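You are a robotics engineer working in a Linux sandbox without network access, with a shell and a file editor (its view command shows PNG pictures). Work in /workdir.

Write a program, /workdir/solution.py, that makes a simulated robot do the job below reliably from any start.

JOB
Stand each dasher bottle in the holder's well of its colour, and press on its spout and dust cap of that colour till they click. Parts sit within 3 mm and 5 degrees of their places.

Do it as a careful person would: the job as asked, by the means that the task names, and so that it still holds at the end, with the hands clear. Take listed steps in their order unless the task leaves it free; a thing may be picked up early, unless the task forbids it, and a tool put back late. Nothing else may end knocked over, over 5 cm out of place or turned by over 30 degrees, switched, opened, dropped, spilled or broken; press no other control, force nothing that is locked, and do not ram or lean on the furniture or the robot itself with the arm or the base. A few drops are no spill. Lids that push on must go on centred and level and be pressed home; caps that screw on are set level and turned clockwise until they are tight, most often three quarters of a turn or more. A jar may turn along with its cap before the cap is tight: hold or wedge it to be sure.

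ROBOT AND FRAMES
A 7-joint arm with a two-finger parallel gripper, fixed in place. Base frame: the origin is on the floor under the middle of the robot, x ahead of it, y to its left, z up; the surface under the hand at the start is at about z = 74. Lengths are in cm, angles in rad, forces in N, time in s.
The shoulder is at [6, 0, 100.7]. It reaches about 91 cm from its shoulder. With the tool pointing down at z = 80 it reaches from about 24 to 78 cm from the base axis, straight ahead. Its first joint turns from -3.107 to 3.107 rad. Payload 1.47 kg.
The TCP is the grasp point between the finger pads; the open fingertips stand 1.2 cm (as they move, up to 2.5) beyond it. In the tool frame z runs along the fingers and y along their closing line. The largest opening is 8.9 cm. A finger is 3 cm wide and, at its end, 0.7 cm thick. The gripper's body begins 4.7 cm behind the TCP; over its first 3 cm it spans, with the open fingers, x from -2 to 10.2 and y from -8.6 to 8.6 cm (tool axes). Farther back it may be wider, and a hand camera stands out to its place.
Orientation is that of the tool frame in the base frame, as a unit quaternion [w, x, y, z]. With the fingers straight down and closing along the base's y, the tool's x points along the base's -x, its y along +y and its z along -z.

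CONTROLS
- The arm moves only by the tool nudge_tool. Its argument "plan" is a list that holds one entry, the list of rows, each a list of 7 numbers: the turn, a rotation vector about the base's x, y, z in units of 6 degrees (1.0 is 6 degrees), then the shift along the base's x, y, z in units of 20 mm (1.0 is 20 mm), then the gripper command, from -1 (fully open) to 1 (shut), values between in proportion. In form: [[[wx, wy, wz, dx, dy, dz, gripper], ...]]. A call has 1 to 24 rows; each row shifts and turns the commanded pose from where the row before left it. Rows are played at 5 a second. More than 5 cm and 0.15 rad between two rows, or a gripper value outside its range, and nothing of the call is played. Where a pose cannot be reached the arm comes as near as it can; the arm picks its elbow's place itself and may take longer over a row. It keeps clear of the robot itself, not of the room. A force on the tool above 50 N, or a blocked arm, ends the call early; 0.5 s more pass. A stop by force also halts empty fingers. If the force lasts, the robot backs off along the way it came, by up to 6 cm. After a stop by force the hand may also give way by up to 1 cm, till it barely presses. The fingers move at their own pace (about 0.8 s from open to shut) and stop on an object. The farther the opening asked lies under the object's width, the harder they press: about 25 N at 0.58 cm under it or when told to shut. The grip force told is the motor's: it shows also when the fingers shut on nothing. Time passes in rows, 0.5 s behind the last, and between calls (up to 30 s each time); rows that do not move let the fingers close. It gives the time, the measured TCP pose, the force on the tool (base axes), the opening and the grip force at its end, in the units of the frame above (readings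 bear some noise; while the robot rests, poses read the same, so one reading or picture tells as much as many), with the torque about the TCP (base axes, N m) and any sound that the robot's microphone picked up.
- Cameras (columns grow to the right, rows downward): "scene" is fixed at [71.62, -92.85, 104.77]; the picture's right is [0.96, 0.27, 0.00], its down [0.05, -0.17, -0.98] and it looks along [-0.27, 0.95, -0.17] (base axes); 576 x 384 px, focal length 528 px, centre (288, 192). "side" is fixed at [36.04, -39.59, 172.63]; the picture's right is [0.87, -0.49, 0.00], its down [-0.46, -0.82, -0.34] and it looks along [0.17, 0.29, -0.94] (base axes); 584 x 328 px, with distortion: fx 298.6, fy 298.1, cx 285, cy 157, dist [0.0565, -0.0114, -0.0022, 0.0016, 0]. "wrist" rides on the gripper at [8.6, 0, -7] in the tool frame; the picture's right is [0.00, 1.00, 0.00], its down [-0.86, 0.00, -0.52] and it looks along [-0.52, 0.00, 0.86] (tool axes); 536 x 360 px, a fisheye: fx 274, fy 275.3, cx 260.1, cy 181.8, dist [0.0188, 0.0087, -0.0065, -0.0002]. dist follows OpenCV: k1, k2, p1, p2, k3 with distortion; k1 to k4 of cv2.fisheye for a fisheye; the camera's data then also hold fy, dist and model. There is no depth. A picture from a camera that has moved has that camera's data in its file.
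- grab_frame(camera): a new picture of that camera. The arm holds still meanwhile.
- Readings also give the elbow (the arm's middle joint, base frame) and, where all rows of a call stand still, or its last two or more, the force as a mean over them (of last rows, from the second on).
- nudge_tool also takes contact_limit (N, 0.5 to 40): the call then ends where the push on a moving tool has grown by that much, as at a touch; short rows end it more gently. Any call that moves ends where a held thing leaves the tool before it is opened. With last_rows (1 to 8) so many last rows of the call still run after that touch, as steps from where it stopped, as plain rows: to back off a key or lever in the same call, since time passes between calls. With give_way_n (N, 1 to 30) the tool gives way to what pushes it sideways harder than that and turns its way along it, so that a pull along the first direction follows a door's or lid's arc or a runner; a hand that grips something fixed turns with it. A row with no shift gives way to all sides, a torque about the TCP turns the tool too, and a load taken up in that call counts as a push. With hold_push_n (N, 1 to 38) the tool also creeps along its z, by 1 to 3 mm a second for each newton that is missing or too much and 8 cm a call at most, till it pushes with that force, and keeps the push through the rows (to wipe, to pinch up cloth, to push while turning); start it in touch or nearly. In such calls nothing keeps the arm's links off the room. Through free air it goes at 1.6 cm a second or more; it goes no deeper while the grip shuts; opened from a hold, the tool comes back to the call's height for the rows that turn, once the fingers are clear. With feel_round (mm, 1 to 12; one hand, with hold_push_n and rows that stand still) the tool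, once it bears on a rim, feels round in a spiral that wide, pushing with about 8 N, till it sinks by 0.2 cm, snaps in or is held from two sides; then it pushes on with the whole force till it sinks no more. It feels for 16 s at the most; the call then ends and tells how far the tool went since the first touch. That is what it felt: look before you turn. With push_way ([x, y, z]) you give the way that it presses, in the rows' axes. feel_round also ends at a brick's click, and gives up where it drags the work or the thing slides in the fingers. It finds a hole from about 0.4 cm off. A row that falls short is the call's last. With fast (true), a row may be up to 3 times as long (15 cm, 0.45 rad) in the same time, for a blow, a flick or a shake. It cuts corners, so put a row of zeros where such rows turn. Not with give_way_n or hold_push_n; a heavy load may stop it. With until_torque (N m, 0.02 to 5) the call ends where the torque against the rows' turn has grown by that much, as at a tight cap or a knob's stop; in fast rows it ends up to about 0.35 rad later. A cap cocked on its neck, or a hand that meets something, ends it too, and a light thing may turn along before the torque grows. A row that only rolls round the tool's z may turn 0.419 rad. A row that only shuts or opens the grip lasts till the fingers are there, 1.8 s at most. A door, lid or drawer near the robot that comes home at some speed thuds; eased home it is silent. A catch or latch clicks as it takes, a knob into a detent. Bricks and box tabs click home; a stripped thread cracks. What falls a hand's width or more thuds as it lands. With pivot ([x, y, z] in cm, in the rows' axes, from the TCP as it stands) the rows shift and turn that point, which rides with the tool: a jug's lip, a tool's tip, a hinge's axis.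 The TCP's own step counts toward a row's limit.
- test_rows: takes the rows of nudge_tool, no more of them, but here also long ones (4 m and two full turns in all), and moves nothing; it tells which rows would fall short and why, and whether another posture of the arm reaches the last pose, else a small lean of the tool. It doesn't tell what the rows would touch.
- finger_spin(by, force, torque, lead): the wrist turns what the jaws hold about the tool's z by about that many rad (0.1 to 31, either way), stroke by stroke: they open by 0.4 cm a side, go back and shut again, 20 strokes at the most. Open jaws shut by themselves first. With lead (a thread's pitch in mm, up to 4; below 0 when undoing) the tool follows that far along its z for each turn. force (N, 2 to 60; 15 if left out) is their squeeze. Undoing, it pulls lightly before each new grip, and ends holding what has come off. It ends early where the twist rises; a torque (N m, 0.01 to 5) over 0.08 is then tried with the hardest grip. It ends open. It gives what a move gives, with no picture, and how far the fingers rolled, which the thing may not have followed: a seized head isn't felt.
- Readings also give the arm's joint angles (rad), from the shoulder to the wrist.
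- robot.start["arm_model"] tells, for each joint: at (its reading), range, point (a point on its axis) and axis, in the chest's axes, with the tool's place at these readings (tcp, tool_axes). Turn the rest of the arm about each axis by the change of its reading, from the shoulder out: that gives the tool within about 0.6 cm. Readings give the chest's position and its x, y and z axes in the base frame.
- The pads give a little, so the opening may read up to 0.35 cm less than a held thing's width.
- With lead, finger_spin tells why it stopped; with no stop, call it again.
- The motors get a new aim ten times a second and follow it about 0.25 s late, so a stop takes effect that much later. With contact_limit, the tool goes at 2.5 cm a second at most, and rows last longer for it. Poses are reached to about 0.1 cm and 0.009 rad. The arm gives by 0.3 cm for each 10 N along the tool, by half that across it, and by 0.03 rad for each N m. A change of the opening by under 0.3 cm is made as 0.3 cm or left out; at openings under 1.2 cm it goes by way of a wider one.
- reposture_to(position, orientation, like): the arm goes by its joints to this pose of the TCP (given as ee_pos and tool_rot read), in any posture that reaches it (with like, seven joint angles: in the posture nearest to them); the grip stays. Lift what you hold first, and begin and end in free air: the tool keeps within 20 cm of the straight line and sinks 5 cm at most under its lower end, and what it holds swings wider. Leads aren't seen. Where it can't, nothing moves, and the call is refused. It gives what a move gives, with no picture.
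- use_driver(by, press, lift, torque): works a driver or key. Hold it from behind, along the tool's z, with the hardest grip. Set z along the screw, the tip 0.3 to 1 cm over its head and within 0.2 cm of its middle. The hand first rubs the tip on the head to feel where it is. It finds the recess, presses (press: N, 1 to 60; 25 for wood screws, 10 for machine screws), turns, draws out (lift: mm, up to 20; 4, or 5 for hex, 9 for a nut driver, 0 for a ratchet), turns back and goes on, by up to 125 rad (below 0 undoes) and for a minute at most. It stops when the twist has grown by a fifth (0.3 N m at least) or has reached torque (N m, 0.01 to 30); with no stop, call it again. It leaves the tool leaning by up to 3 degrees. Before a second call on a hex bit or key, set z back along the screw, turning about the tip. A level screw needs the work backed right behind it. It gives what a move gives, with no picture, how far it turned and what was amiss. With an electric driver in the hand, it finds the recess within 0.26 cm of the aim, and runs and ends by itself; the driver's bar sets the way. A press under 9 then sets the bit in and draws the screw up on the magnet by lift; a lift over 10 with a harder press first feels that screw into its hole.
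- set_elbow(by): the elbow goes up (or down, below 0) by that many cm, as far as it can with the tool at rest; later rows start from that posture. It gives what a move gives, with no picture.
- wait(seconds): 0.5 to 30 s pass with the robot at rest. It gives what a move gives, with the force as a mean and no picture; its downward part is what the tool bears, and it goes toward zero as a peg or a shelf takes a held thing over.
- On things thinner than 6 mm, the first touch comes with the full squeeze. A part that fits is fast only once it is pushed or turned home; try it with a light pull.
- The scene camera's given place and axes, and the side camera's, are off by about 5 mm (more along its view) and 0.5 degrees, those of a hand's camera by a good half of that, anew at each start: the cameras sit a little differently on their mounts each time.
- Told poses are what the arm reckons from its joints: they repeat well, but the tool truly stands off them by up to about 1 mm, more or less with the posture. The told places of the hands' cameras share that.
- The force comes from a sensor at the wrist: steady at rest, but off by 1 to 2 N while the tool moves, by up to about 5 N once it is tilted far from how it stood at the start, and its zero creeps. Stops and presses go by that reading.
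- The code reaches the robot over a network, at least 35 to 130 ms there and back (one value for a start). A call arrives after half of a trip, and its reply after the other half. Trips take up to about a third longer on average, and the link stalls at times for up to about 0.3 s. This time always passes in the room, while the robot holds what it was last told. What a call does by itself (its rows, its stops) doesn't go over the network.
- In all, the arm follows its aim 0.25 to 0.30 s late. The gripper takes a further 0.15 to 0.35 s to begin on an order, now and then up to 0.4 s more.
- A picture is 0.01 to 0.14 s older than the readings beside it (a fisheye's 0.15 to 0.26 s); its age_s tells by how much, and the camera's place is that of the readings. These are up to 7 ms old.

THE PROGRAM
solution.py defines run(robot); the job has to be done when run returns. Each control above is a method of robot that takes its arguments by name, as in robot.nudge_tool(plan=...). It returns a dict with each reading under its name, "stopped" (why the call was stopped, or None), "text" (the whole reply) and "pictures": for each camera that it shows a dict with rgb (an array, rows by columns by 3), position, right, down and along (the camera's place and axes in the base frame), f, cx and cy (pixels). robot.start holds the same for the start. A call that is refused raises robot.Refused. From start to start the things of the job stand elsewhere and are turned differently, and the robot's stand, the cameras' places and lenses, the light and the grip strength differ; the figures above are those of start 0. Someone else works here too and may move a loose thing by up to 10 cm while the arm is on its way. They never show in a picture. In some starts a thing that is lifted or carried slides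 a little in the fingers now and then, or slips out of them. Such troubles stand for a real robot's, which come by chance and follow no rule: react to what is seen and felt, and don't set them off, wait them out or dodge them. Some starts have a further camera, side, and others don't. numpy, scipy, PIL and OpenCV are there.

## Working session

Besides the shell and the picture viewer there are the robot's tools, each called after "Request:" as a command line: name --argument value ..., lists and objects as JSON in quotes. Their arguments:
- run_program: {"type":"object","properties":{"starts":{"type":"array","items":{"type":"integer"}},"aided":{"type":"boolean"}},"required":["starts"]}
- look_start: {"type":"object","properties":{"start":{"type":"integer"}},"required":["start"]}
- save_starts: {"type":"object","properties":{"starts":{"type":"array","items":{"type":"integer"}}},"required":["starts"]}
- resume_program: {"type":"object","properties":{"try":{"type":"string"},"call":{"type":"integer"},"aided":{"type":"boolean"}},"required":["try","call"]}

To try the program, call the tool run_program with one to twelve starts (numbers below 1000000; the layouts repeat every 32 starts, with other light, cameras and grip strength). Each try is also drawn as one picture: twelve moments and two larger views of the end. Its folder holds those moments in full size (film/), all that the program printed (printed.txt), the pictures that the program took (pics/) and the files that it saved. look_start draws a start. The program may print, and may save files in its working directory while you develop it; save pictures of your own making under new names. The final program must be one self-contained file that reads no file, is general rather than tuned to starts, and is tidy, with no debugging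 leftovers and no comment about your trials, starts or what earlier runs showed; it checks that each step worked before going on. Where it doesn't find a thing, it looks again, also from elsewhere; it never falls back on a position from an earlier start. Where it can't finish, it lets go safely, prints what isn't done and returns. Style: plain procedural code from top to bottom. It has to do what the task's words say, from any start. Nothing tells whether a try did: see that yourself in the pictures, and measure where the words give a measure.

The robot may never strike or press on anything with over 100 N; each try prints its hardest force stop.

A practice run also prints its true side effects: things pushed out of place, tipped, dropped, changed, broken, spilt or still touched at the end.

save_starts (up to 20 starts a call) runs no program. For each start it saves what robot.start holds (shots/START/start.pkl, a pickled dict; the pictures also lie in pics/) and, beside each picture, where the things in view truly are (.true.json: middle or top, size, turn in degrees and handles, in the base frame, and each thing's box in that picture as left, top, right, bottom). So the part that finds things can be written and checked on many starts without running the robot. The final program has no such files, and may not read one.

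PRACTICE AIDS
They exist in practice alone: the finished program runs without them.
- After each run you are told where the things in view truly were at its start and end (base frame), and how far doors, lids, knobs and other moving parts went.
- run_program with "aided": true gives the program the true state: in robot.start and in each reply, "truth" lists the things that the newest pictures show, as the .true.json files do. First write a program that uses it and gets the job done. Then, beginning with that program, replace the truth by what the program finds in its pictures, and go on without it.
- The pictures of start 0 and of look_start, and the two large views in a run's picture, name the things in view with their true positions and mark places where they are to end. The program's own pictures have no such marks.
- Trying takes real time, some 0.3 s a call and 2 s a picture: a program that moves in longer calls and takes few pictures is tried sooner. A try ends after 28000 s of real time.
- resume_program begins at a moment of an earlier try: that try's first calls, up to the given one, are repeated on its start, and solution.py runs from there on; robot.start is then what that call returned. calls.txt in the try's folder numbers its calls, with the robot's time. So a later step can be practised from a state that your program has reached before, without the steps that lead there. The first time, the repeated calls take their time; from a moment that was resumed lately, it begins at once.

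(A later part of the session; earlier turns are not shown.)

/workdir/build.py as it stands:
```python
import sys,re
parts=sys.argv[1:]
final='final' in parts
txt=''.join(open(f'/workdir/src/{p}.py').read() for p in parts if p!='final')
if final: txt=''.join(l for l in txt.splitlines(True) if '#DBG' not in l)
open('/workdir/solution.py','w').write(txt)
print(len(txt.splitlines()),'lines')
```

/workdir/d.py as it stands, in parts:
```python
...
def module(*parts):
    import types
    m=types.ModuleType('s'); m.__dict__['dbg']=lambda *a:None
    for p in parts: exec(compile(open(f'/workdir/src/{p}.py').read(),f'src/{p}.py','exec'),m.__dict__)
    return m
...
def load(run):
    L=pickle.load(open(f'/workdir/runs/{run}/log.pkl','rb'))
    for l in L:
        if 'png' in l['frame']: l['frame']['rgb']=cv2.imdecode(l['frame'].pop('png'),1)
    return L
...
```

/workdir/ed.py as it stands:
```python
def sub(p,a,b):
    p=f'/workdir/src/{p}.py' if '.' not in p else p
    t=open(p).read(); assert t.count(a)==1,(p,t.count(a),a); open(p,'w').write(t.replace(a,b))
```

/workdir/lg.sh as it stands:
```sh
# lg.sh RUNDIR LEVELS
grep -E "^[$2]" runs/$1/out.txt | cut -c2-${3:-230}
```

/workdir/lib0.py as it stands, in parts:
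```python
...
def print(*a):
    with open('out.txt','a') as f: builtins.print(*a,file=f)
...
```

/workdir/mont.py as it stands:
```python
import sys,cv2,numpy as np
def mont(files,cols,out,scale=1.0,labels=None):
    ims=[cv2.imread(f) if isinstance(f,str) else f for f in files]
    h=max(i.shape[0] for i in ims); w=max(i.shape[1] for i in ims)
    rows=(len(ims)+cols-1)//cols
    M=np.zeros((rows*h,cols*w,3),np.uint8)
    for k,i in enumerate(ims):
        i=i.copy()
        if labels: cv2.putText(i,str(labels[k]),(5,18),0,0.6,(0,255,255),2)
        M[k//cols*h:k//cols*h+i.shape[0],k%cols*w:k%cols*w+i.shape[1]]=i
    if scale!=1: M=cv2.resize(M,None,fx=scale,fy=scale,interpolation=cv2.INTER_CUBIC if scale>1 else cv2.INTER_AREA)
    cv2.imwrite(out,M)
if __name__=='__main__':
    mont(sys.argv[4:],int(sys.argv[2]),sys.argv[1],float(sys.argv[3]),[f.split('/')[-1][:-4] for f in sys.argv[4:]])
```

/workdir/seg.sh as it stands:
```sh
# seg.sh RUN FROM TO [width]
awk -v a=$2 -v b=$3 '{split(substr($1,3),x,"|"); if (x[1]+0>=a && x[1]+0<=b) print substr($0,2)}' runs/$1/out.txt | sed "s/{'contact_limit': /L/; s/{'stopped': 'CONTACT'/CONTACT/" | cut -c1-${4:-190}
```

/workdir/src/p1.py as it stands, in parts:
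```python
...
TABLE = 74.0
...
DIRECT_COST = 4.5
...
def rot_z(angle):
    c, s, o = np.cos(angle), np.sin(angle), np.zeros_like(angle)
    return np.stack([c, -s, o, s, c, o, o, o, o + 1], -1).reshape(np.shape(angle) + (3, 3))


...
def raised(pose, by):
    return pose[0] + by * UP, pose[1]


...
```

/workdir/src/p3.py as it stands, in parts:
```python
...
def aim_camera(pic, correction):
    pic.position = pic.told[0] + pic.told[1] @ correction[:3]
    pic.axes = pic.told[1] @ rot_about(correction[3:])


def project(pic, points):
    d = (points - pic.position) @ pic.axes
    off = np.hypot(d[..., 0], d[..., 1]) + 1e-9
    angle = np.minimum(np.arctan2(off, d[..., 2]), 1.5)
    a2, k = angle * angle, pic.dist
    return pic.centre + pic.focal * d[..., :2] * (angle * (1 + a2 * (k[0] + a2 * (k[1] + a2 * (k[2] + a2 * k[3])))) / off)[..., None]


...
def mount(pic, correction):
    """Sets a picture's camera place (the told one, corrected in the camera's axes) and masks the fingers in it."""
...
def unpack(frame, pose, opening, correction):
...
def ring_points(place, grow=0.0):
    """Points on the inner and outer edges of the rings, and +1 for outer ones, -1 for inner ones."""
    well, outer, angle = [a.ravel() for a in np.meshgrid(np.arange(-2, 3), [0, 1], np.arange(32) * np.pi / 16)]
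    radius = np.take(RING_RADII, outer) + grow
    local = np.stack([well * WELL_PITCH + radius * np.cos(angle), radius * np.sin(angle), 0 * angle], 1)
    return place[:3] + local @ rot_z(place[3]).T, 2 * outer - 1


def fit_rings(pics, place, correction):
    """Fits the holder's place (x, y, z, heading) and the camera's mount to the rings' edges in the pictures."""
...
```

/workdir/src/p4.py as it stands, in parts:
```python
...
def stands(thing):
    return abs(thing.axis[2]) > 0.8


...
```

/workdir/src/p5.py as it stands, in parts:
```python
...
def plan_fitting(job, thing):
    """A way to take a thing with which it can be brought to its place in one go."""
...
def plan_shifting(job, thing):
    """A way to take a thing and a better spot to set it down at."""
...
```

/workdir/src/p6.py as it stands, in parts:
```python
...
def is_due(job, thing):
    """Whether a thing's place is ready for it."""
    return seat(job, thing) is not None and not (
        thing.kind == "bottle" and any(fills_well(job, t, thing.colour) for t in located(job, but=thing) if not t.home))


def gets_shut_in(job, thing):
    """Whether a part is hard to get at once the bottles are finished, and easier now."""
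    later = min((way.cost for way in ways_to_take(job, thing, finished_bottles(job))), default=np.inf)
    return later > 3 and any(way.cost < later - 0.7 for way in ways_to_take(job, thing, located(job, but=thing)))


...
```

```bash
cd /workdir && for s in 2 6 19 5 8 17; do echo == $s; sh lg.sh 017_start$s 0 150 | grep -v "PLAN.*cost=[012]\.[0-9]$" | grep -v "TRUTH MOVED\|STRAIGHTEN\|STAGED\|PLAN.*SHIFT" | sed -E 's/[yrgbp][sdb]:\.[4-9][0-9]*e\.[0-4] ?//g' | grep -vE "SURVEY *[a-z:.0-9]{0,9}$" | head -24; done
```

```text
== 2
[42|74] IN HAND red dasher bottle offset(tool) [0.12 0.05 0.38] dtilt -1 z 91.15 nudge_tool
[152|300] IN HAND blue dasher bottle offset(tool) [0.46 0.   0.09] dtilt -2 z 90.41 nudge_tool
[173|338] IN HAND yellow dasher bottle offset(tool) [ 0.36  0.05 -0.03] dtilt 0 z 89.16 nudge_tool
[286|553] TOP red spout 0.89 off 2.0 err 0.14
[345|669] FIT FAILED
[376|730] IN HAND yellow dasher bottle offset(tool) [ 0.34  0.02 -0.02] dtilt 0 z 90.2 nudge_tool
[380|738] IN HAND yellow dasher bottle offset(tool) [ 0.07  0.04 -0.03] dtilt 4 z 88.09 nudge_tool
[512|984] IN HAND purple dust cap offset(tool) [ 0.16 -0.04 -0.2 ] dtilt 0 z 81.15 nudge_tool
[524|1011] PLAN blue dust cap slant -60 w=1.6 open=2.5 cost=3.4
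[625|1204] TOP red dust cap 0.89 off 2.37 err 0.07
[650|1240] END real 1194 surveys 8 pics 84 tries [1, 2, 1, 2, 1, 1, 2, 2, 1, 1, 2, 1, 1, 1, 1] left []
== 6
[136|260] IN HAND green dasher bottle offset(tool) [0.55 0.12 0.11] dtilt -4 z 90.5 nudge_tool
[137|261] IN HAND green dasher bottle offset(tool) [0.6  0.06 0.09] dtilt 3 z 91.5 nudge_tool
[215|408] IN HAND purple dasher bottle offset(tool) [-0.07  0.04  0.39] dtilt 0 z 94.58 nudge_tool
[246|473] IN HAND red spout offset(tool) [ 0.3  -0.03  0.01] dtilt 1 z 91.73 nudge_tool
[246|475] FIT FAILED
[348|659] TOP purple spout 0.92 off 1.19 err 0.41
[372|702] IN HAND green spout offset(tool) [0.26 0.02 0.22] dtilt 0 z 81.08 nudge_tool
[384|728] PLAN yellow spout slant 75 w=2.6 open=4.4 cost=3.2
[395|754] FIT FAILED
[395|754] route [ 55.66 -17.86  81.04] NO ROUTE
[438|833] PLAN blue spout slant 75 w=2.6 open=4.4 cost=3.7
[517|983] REFUSED [-0.59  0.59  0.06  1.46  0.66  1.88 -2.43] -> [-0.46 -0.76  0.01  2.67  0.01  0.99 -0.01]
[543|1037] PLAN red dust cap slant -75 w=1.7 open=3.5 cost=3.0
[562|1074] PLAN yellow dust cap slant 60 w=1.6 open=2.5 cost=4.1
[641|1214] TOP blue dust cap 0.79 off 2.17 err 0.12
[666|1251] END real 1185 surveys 9 pics 95 tries [2, 2, 2, 1, 1, 2, 3, 1, 1, 1, 1, 1, 1, 2, 1] left []
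== 19
[110|212] FIT FAILED
[146|287] IN HAND green dasher bottle offset(tool) [-0.26 -0.05  0.02] dtilt 0 z 91.21 nudge_tool
[197|393] IN HAND blue dasher bottle offset(tool) [0.44 0.   0.11] dtilt -1 z 90.57 nudge_tool
[274|546] IN HAND purple dasher bottle offset(tool) [-0.22 -0.02 -0.11] dtilt 0 z 89.17 nudge_tool
[356|698] TOP green spout 0.9 off 1.61 err 0.13
[435|851] FIT FAILED
[465|908] IN HAND red dasher bottle offset(tool) [-0.25 -0.11 -0.08] dtilt 1 z 90.13 nudge_tool
[509|987] IN HAND yellow spout offset(tool) [-0.26  0.    0.02] dtilt 1 z 80.95 nudge_tool
[724|1404] TOP purple dust cap 0.87 off 2.8 err 0.11
[749|1442] END real 1377 surveys 9 pics 95 tries [2, 2, 1, 2, 1, 3, 2, 1, 2, 1, 1, 1, 1, 1, 2] left []
== 5
[28|36] SURVEY bs:.50e.5 bd:.
[62|122] IN HAND blue dasher bottle offset(tool) [-0.23  0.13 -0.1 ] dtilt -1 z 83.61 nudge_tool
[80|146] SURVEY bb:.50e.5 bd:
[92|177] IN HAND blue dasher bottle offset(tool) [ 0.62 -0.01 -0.29] dtilt 0 z 81.77 nudge_tool
[93|178] IN HAND blue dasher bottle offset(tool) [ 0.37  0.11 -0.41] dtilt 1 z 86.66 nudge_tool
[97|193] FIT FAILED
[119|226] SURVEY bs:.49e.6 bd
[204|404] IN HAND green dasher bottle offset(tool) [-0.2   0.17 -0.01] dtilt 1 z 89.12 nudge_tool
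[222|439] IN HAND yellow dasher bottle offset(tool) [-0.19  0.12 -0.1 ] dtilt 1 z 93.13 nudge_tool
[262|515] IN HAND purple dasher bottle offset(tool) [-0.22  0.11 -0.07] dtilt 1 z 91.68 nudge_tool
[324|642] IN HAND yellow spout offset(tool) [ 0.02  0.06 -0.09] dtilt 7 z 87.11 nudge_tool
[327|650] IN HAND yellow spout offset(tool) [-0.    0.06 -0.14] dtilt 1 z 90.21 nudge_tool
[327|651] FIT FAILED
[350|690] SURVEY bs:.50e.6 
[361|714] IN HAND yellow dasher bottle offset(tool) [-0.55  0.14  0.12] dtilt 0 z 90.54 nudge_tool
[414|808] TOP red spout 0.9 off 1.69 err 0.25
[458|890] IN HAND green spout offset(tool) [0.29 0.13 0.02] dtilt 2 z 91.36 nudge_tool
[479|929] IN HAND blue spout offset(tool) [0.31 0.12 0.06] dtilt 2 z 91.31 nudge_tool
[520|1006] IN HAND yellow dust cap offset(tool) [ 0.23  0.15 -0.12] dtilt 0 z 81.08 nudge_tool
[620|1193] IN HAND purple dust cap offset(tool) [0.26 0.09 0.02] dtilt 2 z 95.34 nudge_tool
[651|1251] TOP purple dust cap 0.85 off 2.93 err 0.16
[676|1289] END real 1220 surveys 9 pics 97 tries [2, 2, 1, 2, 1, 2, 2, 1, 1, 1, 2, 1, 1, 2, 2] left []
== 8
[39|73] IN HAND yellow spout offset(tool) [-0.27 -0.08  0.  ] dtilt 1 z 84.77 nudge_tool
[104|207] IN HAND blue dasher bottle offset(tool) [ 0.38 -0.21  0.23] dtilt 0 z 82.02 nudge_tool
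[106|214] IN HAND blue dasher bottle offset(tool) [0.36 0.09 0.29] dtilt 1 z 93.16 nudge_tool
[124|250] IN HAND blue dasher bottle offset(tool) [-0.21 -0.19 -0.07] dtilt 1 z 89.19 nudge_tool
[181|364] IN HAND yellow dasher bottle offset(tool) [-0.78 -0.22  4.1 ] dtilt 0 z 90.22 nudge_tool
[181|364]    . nudge  [37.3, 37.55, 90.22] F [-0.1, 0.0, 0.3] w 0.0 17.0 {'stopped': 'stopped in row 5: the held thing left the tool; the commanded p
[181|365] TAKE FAILED
[208|416] IN HAND yellow dasher bottle offset(tool) [-0.27 -0.15 -0.05] dtilt 1 z 90.15 nudge_tool
[244|485] IN HAND green dasher bottle offset(tool) [-0.22 -0.09 -0.14] dtilt 0 z 86.07 nudge_tool
[281|555] IN HAND purple dasher bottle offset(tool) [-0.19 -0.2  -0.15] dtilt 1 z 89.07 nudge_tool
[302|599] IN HAND purple spout offset(tool) [-0.24 -0.07 -0.  ] dtilt 0 z 92.2 nudge_tool
[320|632] IN HAND yellow spout offset(tool) [-0.3  -0.14  0.02] dtilt 0 z 82.21 nudge_tool
[351|686] TOP yellow spout 0.87 off 1.24 err 0.19
[371|725] TAKE FAILED
[481|931] IN HAND green spout offset(tool) [ 0.14 -0.03 -0.07] dtilt 7 z 87.08 nudge_tool
[483|939] FIT FAILED
[484|939] IN HAND green spout offset(tool) [ 0.03 -0.02 -0.04] dtilt -6 z 81.51 nudge_tool
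[517|1000] IN HAND green dasher bottle offset(tool) [-0.18  0.09  0.18] dtilt -1 z 90.48 nudge_tool
[652|1251] IN HAND yellow dust cap offset(tool) [-0.2   0.01 -0.16] dtilt -2 z 81.08 nudge_tool
[653|1252] IN HAND yellow dust cap offset(tool) [ 0.05 -0.04  0.02] dtilt 0 z 95.78 nudge_tool
[740|1418] TOP blue dust cap 0.79 off 2.2 err 0.26
[765|1456] END real 1392 surveys 10 pics 107 tries [1, 3, 2, 2, 1, 1, 2, 3, 2, 2, 1, 2, 1, 2, 1] left []
== 17
[149|298] IN HAND blue dasher bottle offset(tool) [ 0.15 -0.15  0.18] dtilt -2 z 90.52 nudge_tool
[150|299] IN HAND blue dasher bottle offset(tool) [ 0.13 -0.07  0.11] dtilt 3 z 91.55 nudge_tool
[296|584] TOP yellow spout 0.79 off 1.51 err 0.1
[560|1102] TOP green dust cap 0.9 off 2.68 err 0.2
[585|1144] END real 1050 surveys 7 pics 81 tries [1, 1, 1, 2, 1, 2, 1, 2, 1, 2, 1, 1, 2, 1, 1] left []
```

```bash
cd /workdir && f() { echo "== $1 $2"; sh seg.sh $1 $2 $3 170 | grep -v "travel\|repos\|gone\|PIC"; }; f 017_start19 88 112; f 017_start5 84 100; f 017_start8 360 371; f 017_start6 393 400
```

```text
== 017_start19 88
[88|170]    . nudge L4} [38.77, 36.92, 83.4] F [-0.3, 0.4, 1.7] w 4.41 27.2 CONTACT}
[88|172] tap [0.27 0.27 0.  ] height 2.54 yellow bottle match 0 shown 0 at [37.27 37.32 82.79] tilt 0 ERR [-0.03  0.02 -0.01] truetilt 1
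[89|172]    . nudge  [38.73, 36.89, 84.34] F [0.1, 0.7, 0.4] w 4.41 27.5 
[90|172]    . nudge L4} [37.6, 36.89, 83.41] F [-0.2, 0.5, 1.5] w 4.35 27.2 CONTACT}
[90|175] tap [-0.73  0.2  -0.  ] height 2.55 yellow bottle match 0 shown 0 at [36.1  37.31 82.8 ] tilt 0 ERR [-0.    0.01 -0.1 ] truetilt 0
[91|175]    . nudge  [37.54, 36.84, 84.26] F [-0.1, 0.3, 0.1] w 4.35 27.5 
[92|176]    . nudge L4} [39.09, 36.39, 83.39] F [-0.3, 0.4, 1.7] w 4.35 27.5 CONTACT}
[92|179] tap [ 0.73 -0.2   0.  ] height 2.53 yellow bottle match 0 shown 0 at [37.59 36.79 82.78] tilt 0 ERR [-0.01 -0.01 -0.12] truetilt 0
[93|179]    . nudge  [39.14, 36.4, 84.28] F [0.2, 0.3, 0.0] w 4.35 27.7 
[94|180]    . nudge L4} [37.88, 36.58, 82.97] F [2.0, 1.0, 0.2] w 4.35 27.6 CONTACT}
[94|184] tap [-0.64 -0.17  0.  ] height 2.11 yellow bottle match 0 shown 0 at [36.4  36.96 82.36] tilt 0 ERR [ 0.   -0.04 -0.04] truetilt 1
[95|184]    . nudge  [37.67, 36.53, 83.93] F [-0.1, 0.5, -0.2] w 4.35 27.6 
[96|184]    . nudge L4} [37.79, 37.12, 83.42] F [-0.1, 0.6, 1.2] w 4.35 26.7 CONTACT}
[96|186] tap [-0.47  0.47 -0.  ] height 2.56 yellow bottle match 0 shown 0 at [36.29 37.5  82.81] tilt 0 ERR [-0.01 -0.   -0.09] truetilt 0
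[97|186]    . nudge  [37.76, 37.09, 84.33] F [0.1, 0.6, 0.0] w 4.35 28.0 
[98|187]    . nudge L4} [38.85, 36.22, 83.38] F [-0.1, 0.6, 1.8] w 4.35 26.9 CONTACT}
[98|190] tap [ 0.47 -0.47  0.  ] height 2.52 yellow bottle match 0 shown 0 at [37.31 36.63 82.78] tilt 0 ERR [-0.09  0.03 -0.12] truetilt 0
[99|190]    . nudge  [38.78, 36.17, 84.23] F [0.1, 0.3, 0.0] w 4.35 27.7 
[100|191]    . nudge L4} [38.96, 36.83, 83.39] F [-0.2, 0.6, 1.6] w 4.35 27.2 CONTACT}
[100|193] tap [0.64 0.17 0.  ] height 2.53 yellow bottle match 0 shown 0 at [37.49 37.24 82.78] tilt 0 ERR [-0.01  0.04 -0.02] truetilt 1
[101|193]    . nudge  [38.93, 36.82, 84.27] F [0.1, 0.8, 0.2] w 4.35 27.4 
[102|194]    . nudge L4} [38.31, 36.09, 83.29] F [0.1, 1.4, 0.9] w 4.35 26.8 CONTACT}
[102|197] tap [-0.17 -0.64  0.  ] height 2.43 yellow bottle match 0 shown 0 at [36.84 36.5  82.68] tilt 0 ERR [ 0.04  0.   -0.12] truetilt 1
[103|197]    . nudge  [38.24, 36.05, 84.14] F [0.0, 0.6, -0.1] w 4.35 27.8 
[104|198]    . nudge L4} [38.45, 37.27, 83.41] F [0.0, 0.8, 1.7] w 4.35 27.2 CONTACT}
[104|201] tap [0.17 0.64 0.  ] height 2.55 yellow bottle match 0 shown 0 at [36.95 37.66 82.8 ] tilt 0 ERR [-0.05 -0.04 -0.1 ] truetilt 0
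[105|201]    . nudge  [38.47, 37.33, 84.27] F [0.1, 0.4, 0.2] w 4.35 27.2 
[106|201]    . nudge L4} [37.28, 37.03, 83.42] F [-0.1, 0.5, 1.6] w 4.35 27.4 CONTACT}
[106|204] tap [-1.1  0.3 -0. ] height 2.56 yellow bottle match 0 shown 0 at [35.78 37.39 82.81] tilt 0 ERR [-0.02 -0.01 -0.09] truetilt 0
[107|204]    . nudge  [37.26, 37.02, 84.36] F [-0.1, 1.0, 0.5] w 4.35 27.0 
[108|205]    . nudge L4} [39.48, 36.43, 83.41] F [-0.1, 0.7, 1.5] w 4.35 27.5 CONTACT}
[108|209] tap [ 1.1 -0.3  0. ] height 2.55 yellow bottle match 0 shown 0 at [37.99 36.86 82.8 ] tilt 0 ERR [-0.01  0.06 -0.1 ] truetilt 1
[109|209]    . nudge  [39.49, 36.41, 84.3] F [-0.1, 0.9, -0.1] w 4.35 28.0 
[110|210]    . nudge  [39.51, 36.4, 89.44] F [-0.3, 0.4, 0.3] w 4.35 27.5 
[110|212] FIT FAILED
[110|212] route [63.62 30.06 83.86] (25, array([89., 86., 86., 86., 86., 86., 84.]))
[111|212]    . nudge  [62.65, 30.34, 85.39] F [-1.1, -0.2, -2.7] w 4.35 27.5 
[112|218]    . nudge  [63.7, 30.15, 84.37] F [-0.7, -0.5, -3.0] w 4.35 27.2 
== 017_start5 84
[84|163]    . nudge  [67.59, 35.45, 95.24] F [-0.1, 0.0, 0.4] w 6.2 0.1 
[86|167]    . nudge  [72.2, 36.03, 87.81] F [-0.3, -0.2, 0.0] w 6.2 0.1 
[87|168]    . nudge L5} [72.19, 36.01, 83.77] F [0.1, 0.1, 0.0] w 6.2 0.0 
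[89|172] hover blue bottle match 0.53 shown 1.0 at [72.3  36.39 76.2 ] tilt 90 ERR [ 0.1   0.59 -0.  ] truetilt 90
[90|172]    . nudge L5} [72.21, 35.94, 77.79] F [-0.2, 0.1, 0.3] w 6.2 0.1 
[91|175]    . nudge  [72.21, 35.94, 77.82] F [-0.3, 0.0, 0.4] w 4.36 22.3 
[92|177] IN HAND blue dasher bottle offset(tool) [ 0.62 -0.01 -0.29] dtilt 0 z 81.77 nudge_tool
[92|177]    . nudge  [72.19, 35.91, 81.77] F [0.0, -0.1, -0.9] w 4.36 22.0 
[92|178] route [53.88 36.32 85.93] (19, array([82., 86., 87., 87., 87.]))
[93|178] IN HAND blue dasher bottle offset(tool) [ 0.37  0.11 -0.41] dtilt 1 z 86.66 nudge_tool
[93|178]    . nudge  [53.8, 36.28, 86.66] F [-0.8, 0.5, -0.7] w 4.36 21.8 
[94|184]    . nudge L5} [53.82, 36.34, 85.97] F [-0.4, 0.9, -0.3] w 4.36 21.7 
[95|185]    . nudge L4} [53.89, 36.31, 80.31] F [-0.2, 0.2, 3.2] w 4.36 21.9 
[96|190]    . nudge L4} [53.89, 36.31, 80.29] F [0.1, 0.9, 6.2] w 4.36 21.8 
[96|191] tap [ 0. -0.  0.] height -0.54 blue bottle match 0 shown 0 at [55.29 37.13 79.71] tilt 0 ERR [ 0.19  0.13 -0.59] truetilt 1
[97|191]    . nudge  [53.79, 36.28, 85.24] F [-0.3, 1.2, -0.6] w 4.36 21.6 
[97|193] FIT FAILED
[97|193] route [46.68 43.75 83.83] (9, array([86., 86., 84.]))
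[98|193]    . nudge  [46.56, 43.76, 84.23] F [-0.1, 0.5, -0.4] w 4.36 22.2 
[99|196]    . nudge L5} [46.6, 43.74, 83.76] F [-0.1, 0.7, -0.6] w 4.36 21.3 
[100|197]    . nudge L3} [46.66, 43.74, 79.28] F [-0.3, 0.9, 0.9] w 4.36 21.8 CONTACT}
== 017_start8 360
[360|708]    . nudge  [36.98, 37.19, 97.06] F [0.1, -0.2, 0.1] w 4.36 0.0 
[362|711]    . nudge  [67.18, 27.27, 95.2] F [-0.8, 0.1, 0.0] w 8.87 0.0 
[364|714] inspect blue spout match 0.54 shown 1.0 at [71.86 28.6  75.3 ] tilt 90 ERR [ 0.16 -0.2  -0.  ] truetilt 91
[364|714] PLAN blue spout slant -60 w=2.6 open=4.4 cost=0.6
[365|714]    . nudge  [67.18, 27.27, 95.21] F [-0.5, 0.2, -0.5] w 4.39 0.1 
[367|718]    . nudge  [71.77, 28.03, 87.07] F [0.3, 1.2, 0.0] w 4.39 0.0 
[368|719] TRUTH MOVED blue spout [71.7, 28.8, 75.3] -> [74.0, 37.3, 75.3] tilt 91
[368|719]    . nudge L5} [71.75, 28.01, 83.1] F [0.4, 1.3, 0.2] w 4.39 0.0 
[370|723] hover blue spout match 0.0 shown 1.0 at [71.86 28.6  75.3 ] tilt 90 ERR [-2.14 -8.7  -0.  ] truetilt 91
[371|723]    . nudge  [71.75, 28.01, 87.19] F [0.0, 1.2, -0.2] w 4.39 0.1 
[371|725] TAKE FAILED
== 017_start6 393
[393|742]    . nudge  [37.96, 23.32, 81.04] F [0.2, -0.1, -0.8] w 2.57 27.7 
[393|744] route [50.37 13.78 91.1 ] (29, array([82., 82., 82., 83., 85., 89., 92., 92.]))
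[394|744]    . nudge  [46.47, 16.72, 88.38] F [0.9, 0.0, -1.8] w 2.57 27.8 {'out of reach, approached as far as the arm can': "row 21 (row 21: the arm would meet the robo
[394|749] route [50.31 13.33 91.1 ] (24, array([88., 88., 88., 88., 89., 91.]))
[395|749]    . nudge  [47.29, 11.57, 90.05] F [1.3, 0.9, -1.6] w 2.57 27.1 {'out of reach, approached as far as the arm can': "row 19 (row 19: the arm would meet the robo
[395|754] FIT FAILED
[395|754] route [ 55.66 -17.86  81.04] NO ROUTE
[395|754] route [37.99 23.29 81.04] (38, array([90., 89., 86., 83., 83., 83., 83., 82., 82., 82.]))
[396|754]    . nudge  [41.51, 18.97, 82.6] F [0.1, -0.2, -0.9] w 2.57 27.8 
[397|760]    . nudge  [38.03, 23.38, 81.49] F [0.4, 0.1, -1.0] w 2.57 27.1 
[398|763]    . nudge L5} [38.06, 23.4, 80.96] F [0.7, 0.1, -0.9] w 2.57 28.3 
[399|764]    . nudge L3} [38.08, 23.4, 77.01] F [0.7, -0.5, -0.5] w 2.57 27.9 CONTACT}
[400|768]    . nudge  [38.08, 23.4, 77.01] F [0.6, -0.3, -0.7] w 3.97 0.0 
```

```bash
cd /workdir && f() { echo "== $1 $2"; sh seg.sh $1 $2 $3 ${4:-170} | grep -v "travel\|repos\|gone\|PIC"; }; f 017_start19 72 88 | grep -v nudge;  grep -h "out of reach" runs/01[3467]*/out.txt | cut -c1-230; grep -n "rings" runs/01[3467]*/out.txt | cut -c1-160; sed -n 395,396p runs/017_start6/calls.txt
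```

```text
== 017_start19 72
[73|144] route [38.38 36.69 85.96] (21, array([82., 85., 86., 87., 87., 87.]))
[76|153] tap [0. 0. 0.] height 1.87 yellow bottle match 0 shown 0 at [36.85 37.06 82.13] tilt 0 ERR [-0.05 -0.04 -0.07] truetilt 0
[78|156] tap [-0.37  0.1  -0.  ] height 1.81 yellow bottle match 0 shown 0 at [36.62 37.1  82.06] tilt 0 ERR [ 0.02 -0.   -0.04] truetilt 0
[80|159] tap [ 0.37 -0.1   0.  ] height 2.45 yellow bottle match 0 shown 0 at [37.18 37.11 82.7 ] tilt 0 ERR [-0.02  0.01  0.  ] truetilt 0
[82|163] tap [-0.27 -0.27  0.  ] height 1.80 yellow bottle match 0 shown 0 at [36.66 36.87 82.05] tilt 0 ERR [-0.04  0.07 -0.05] truetilt 1
[84|166] tap [-0.1   0.37 -0.  ] height 2.08 yellow bottle match 0 shown 0 at [36.76 37.27 82.33] tilt 0 ERR [-0.04 -0.03 -0.07] truetilt 0
[86|169] tap [ 0.1  -0.37  0.  ] height 1.93 yellow bottle match 0 shown 0 at [36.93 36.93 82.18] tilt 0 ERR [ 0.03  0.03 -0.12] truetilt 1
[88|172] tap [0.27 0.27 0.  ] height 2.54 yellow bottle match 0 shown 0 at [37.27 37.32 82.79] tilt 0 ERR [-0.03  0.02 -0.01] truetilt 1
2[193|366]    . nudge  [51.57, 22.56, 95.84] F [0.7, -0.1, -2.1] w 2.57 27.9 {'out of reach, approached as far as the arm can': "row 22 (row 22: the arm would meet the robot's body; short b"}
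2[394|744]    . nudge  [46.47, 16.72, 88.38] F [0.9, 0.0, -1.8] w 2.57 27.8 {'out of reach, approached as far as the arm can': "row 21 (row 21: the arm would meet the robot's body; short b"}
2[395|749]    . nudge  [47.29, 11.57, 90.05] F [1.3, 0.9, -1.6] w 2.57 27.1 {'out of reach, approached as far as the arm can': "row 19 (row 19: the arm would meet the robot's body; short b"}
runs/013_start11/out.txt:30:1[28|39] rings [46.33 27.19 77.6   5.5 ] [-0.11 -0.33 -0.44] [-0.06 -0.03 -0.05]
runs/013_start12/out.txt:30:1[28|38] rings [28.63 47.01 77.54 -0.  ] [ 0.03  0.32 -0.08] [-0.04  0.16  0.25]
runs/013_start14/out.txt:32:1[30|38] rings [56.91  2.46 77.6   5.5 ] [-0.02  0.01 -0.25] [-0.12 -0.1   0.31]
runs/013_start15/out.txt:30:1[28|36] rings [38.48 52.02 77.6  -0.  ] [ 0.13  0.2  -0.16] [-0.36 -0.03 -0.19]
runs/014_start13/out.txt:32:1[30|40] rings [56.94  2.55 77.6   5.5 ] [-0.03 -0.23  0.26] [-0.13  0.05  0.08]
runs/014_start16/out.txt:30:1[28|39] rings [53.37 -0.96 77.6   5.5 ] [-0.18  0.01  0.55] [-0.31  0.06 -0.13]
runs/014_start19/out.txt:32:1[30|41] rings [43.68 37.09 77.6  -0.  ] [-0.04  0.23 -0.33] [-0.18 -0.07 -0.05]
runs/014_start2/out.txt:30:1[28|37] rings [53.39  6.02 77.6   5.5 ] [ 0.1  -0.12 -0.05] [-0.07  0.04 -0.14]
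runs/014_start5/out.txt:30:1[28|38] rings [48.47 37.13 77.6  -0.  ] [-0.43  0.04  0.05] [-0.01  0.44  0.33]
runs/014_start6/out.txt:30:1[28|35] rings [51.97  6.54 77.56  4.71] [ 0.12 -0.15 -0.34] [-0.4  -0.16  0.  ]
runs/014_start7/out.txt:32:1[30|39] rings [43.44 36.9  77.7   0.  ] [-0.22 -0.02 -0.06] [ 0.06 -0.08 -0.09]
runs/014_start9/out.txt:32:1[30|39] rings [49.74  2.48 77.6   5.5 ] [ 0.14 -0.03 -0.44] [-0.23  0.04  0.01]
runs/016_start19/out.txt:30:1[28|37] rings [43.67 37.08 77.6  -0.  ] [-0.03  0.19 -0.34] [-0.24 -0.09  0.01]
runs/016_start2/out.txt:30:1[28|37] rings [53.4   6.02 77.6   5.5 ] [ 0.04 -0.08 -0.06] [-0.02  0.12 -0.18]
runs/016_start6/out.txt:30:1[28|37] rings [51.97  6.55 77.6   4.71] [ 0.16 -0.08 -0.38] [-0.32 -0.22 -0.05]
runs/016_start9/out.txt:30:1[28|40] rings [49.76  2.48 77.6   5.5 ] [ 0.14 -0.09 -0.43] [-0.31  0.05 -0.08]
runs/017_start17/out.txt:30:1[28|40] rings [39.3  48.42 77.6   5.5 ] [ 0.27 -0.16  0.08] [-0.19  0.33 -0.17]
runs/017_start19/out.txt:30:1[28|39] rings [43.68 37.09 77.6  -0.  ] [-0.03  0.18 -0.33] [-0.25 -0.09 -0.01]
runs/017_start2/out.txt:30:1[28|37] rings [53.4   6.03 77.6   5.5 ] [ 0.04 -0.08 -0.05] [-0.01  0.11 -0.11]
runs/017_start5/out.txt:30:1[28|36] rings [48.47 37.14 77.6  -0.  ] [-0.47  0.04  0.06] [-0.02  0.48  0.31]
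runs/017_start6/out.txt:30:1[28|38] rings [51.97  6.54 77.6   4.71] [ 0.1  -0.15 -0.38] [-0.42 -0.13 -0.05]
runs/017_start8/out.txt:30:1[28|38] rings [43.74 37.02 77.39 -0.  ] [0.08 0.06 0.12] [-0.37 -0.13 -0.29]
395 753.6 s nudge_tool
396 759.5 s nudge_tool
```

```bash
cd /workdir && cat > c7.py <<'E'
from d import *
s=module('p1','p2','p3','p4','p5','p6')
import re
for run in sorted(r for r in __import__('os').listdir('runs') if r[:3] in ('013','014') or r in('017_start8','017_start17')):
    L=pickle.load(open(f'runs/{run}/log.pkl','rb')); n=0
    for line in open(f'runs/{run}/out.txt'):
        if '] PIC' in line: n+=1
        if '] rings' in line: break
    L=L[n-7:n+1]
    for l in L: l['frame']['rgb']=cv2.imdecode(l['frame'].pop('png'),1)
    pics=[s.unpack(l['frame'],l['pose'],l['opening'],np.zeros(6)) for l in L[:7]]
    place,c=s.fit_rings(pics,L[0]['state']['place'],np.zeros(6))
    b=[t for t in L[-1]['truth'] if t['name']=='spout block'][0]
    true=np.array(b['centre'][:2])+9.3*s.rot_z(place[3])[:2,1]
    print(run,'old',L[-1]['state']['place'][:2]-true,'new',place[:2]-true,c[:3],np.degrees(c[3:]))
E
python3 - <<'E'
from ed import sub
sub('p3','''    """Fits the holder's place (x, y, z, heading) and the camera's mount to the rings' edges in the pictures."""
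    def misses(x, edges):
        for pic in pics:
            aim_camera(pic, x[4:])
        points = ring_points(x[:4])[0]
        gaps = [((project(pic, points[ok]) - pixels) * normals).sum(1) for pic, (ok, pixels, normals) in zip(pics, edges)]
        return np.concatenate(gaps + [(x[2:3] - TABLE - 3.6) / 0.003, x[4:7] / 0.2, x[7:] / 0.005])

    x = np.concatenate([place, correction])
    for reach in (4, 3, 2, 1.5, 1.5):
        edges = []
        points, sides = ring_points(x[:4])
        for pic in pics:
            mount(pic, x[4:])
            pixels = project(pic, points)
            outward = project(pic, ring_points(x[:4], 0.1)[0]) - pixels
''','''    """Fits the holder's place (x, y, z, heading) and the camera's mount to the rings' edges in the pictures."""
    def misses(x, edges):
        for pic in pics:
            aim_camera(pic, x[3:])
        points = ring_points(np.insert(x[:3], 2, place[2]))[0]
        gaps = [((project(pic, points[ok]) - pixels) * normals).sum(1) for pic, (ok, pixels, normals) in zip(pics, edges)]
        return np.concatenate(gaps + [x[3:6] / 0.2, x[6:] / 0.005])

    for reach in (4, 3, 2, 1.5, 1.5):
        edges = []
        points, sides = ring_points(place)
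        for pic in pics:
            mount(pic, correction)
            pixels = project(pic, points)
            outward = project(pic, ring_points(place, 0.1)[0]) - pixels
''')
sub('p3','''        x = least_squares(misses, x, loss="cauchy", f_scale=0.5, x_scale="jac", args=(edges,)).x
    for pic in pics:
        mount(pic, x[4:])
    return x[:4], x[4:]
''','''        x = least_squares(misses, [*place[[0, 1, 3]], *correction], loss="cauchy", f_scale=0.5, x_scale="jac", args=(edges,)).x
        place, correction = np.insert(x[:3], 2, place[2]), x[3:]
    for pic in pics:
        mount(pic, correction)
    return place, correction
''')
sub('p6','pose[0][2]), raised(pose, -0.8), step=0.25, contact_limit=4)','pose[0][2]), raised(pose, -1.2), step=0.25, contact_limit=4)')
sub('p6','''    way = plan_fitting(job, thing) if is_due(job, thing) else None
    return way if way and (way.cost < DIRECT_COST or thing.tries > 2) else plan_shifting(job, thing) or way
''','''    way = plan_fitting(job, thing) if is_due(job, thing) else None
    if way and (thing.tries > 2 or way.cost < DIRECT_COST and not toppled(thing)):
        return way
    return plan_shifting(job, thing) or way
''')
sub('p6','''(not stands(t) if t.kind == "bottle" else gets_shut_in(job, t))]''','''toppled(t) or (t.kind != "bottle" and gets_shut_in(job, t))]''')
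sub('p4','''def slide_spread(axis):''','''def toppled(thing):
    return thing.kind == "bottle" and not stands(thing)


def slide_spread(axis):''')
E
python3 c7.py
```

```text
013_start11 old [ 0.04 -0.08] new [ 0.04 -0.08] [-0.11 -0.33 -0.44] [-0.06 -0.03 -0.05]
013_start12 old [0.1  0.01] new [ 0.1 -0. ] [ 0.04  0.33 -0.15] [-0.05  0.15  0.24]
013_start14 old [ 0.02 -0.  ] new [ 0.02 -0.  ] [-0.02  0.01 -0.25] [-0.12 -0.1   0.31]
013_start15 old [ 0.77 -1.08] new [ 0.77 -1.08] [ 0.13  0.2  -0.16] [-0.36 -0.03 -0.19]
014_start13 old [0.07 0.07] new [0.07 0.07] [-0.03 -0.23  0.26] [-0.13  0.05  0.08]
014_start16 old [-0.01  0.07] new [-0.01  0.07] [-0.18  0.01  0.55] [-0.31  0.06 -0.13]
014_start19 old [0.18 0.09] new [0.18 0.09] [-0.04  0.23 -0.33] [-0.18 -0.07 -0.05]
014_start2 old [0.01 0.05] new [0.01 0.05] [ 0.1  -0.12 -0.05] [-0.08  0.04 -0.14]
014_start5 old [-0.06  0.13] new [-0.06  0.13] [-0.43  0.04  0.05] [-0.01  0.44  0.33]
014_start6 old [-0.03  0.05] new [-0.03  0.05] [ 0.12 -0.14 -0.38] [-0.4  -0.16 -0.  ]
014_start7 old [-0.06 -0.1 ] new [-0.06 -0.08] [-0.24 -0.03  0.05] [ 0.08 -0.07 -0.08]
014_start9 old [-0.11 -0.03] new [-0.11 -0.03] [ 0.14 -0.03 -0.44] [-0.23  0.04  0.01]
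017_start17 old [ 0.01 -0.04] new [ 0.01 -0.04] [ 0.27 -0.16  0.08] [-0.19  0.33 -0.17]
017_start8 old [0.22 0.02] new [ 0.22 -0.01] [ 0.11  0.08 -0.12] [-0.42 -0.14 -0.32]
```

```bash
cd /workdir && python3 build.py p1 p2 p3 p4 p5 p6 dev
```

```text
1344 lines
```

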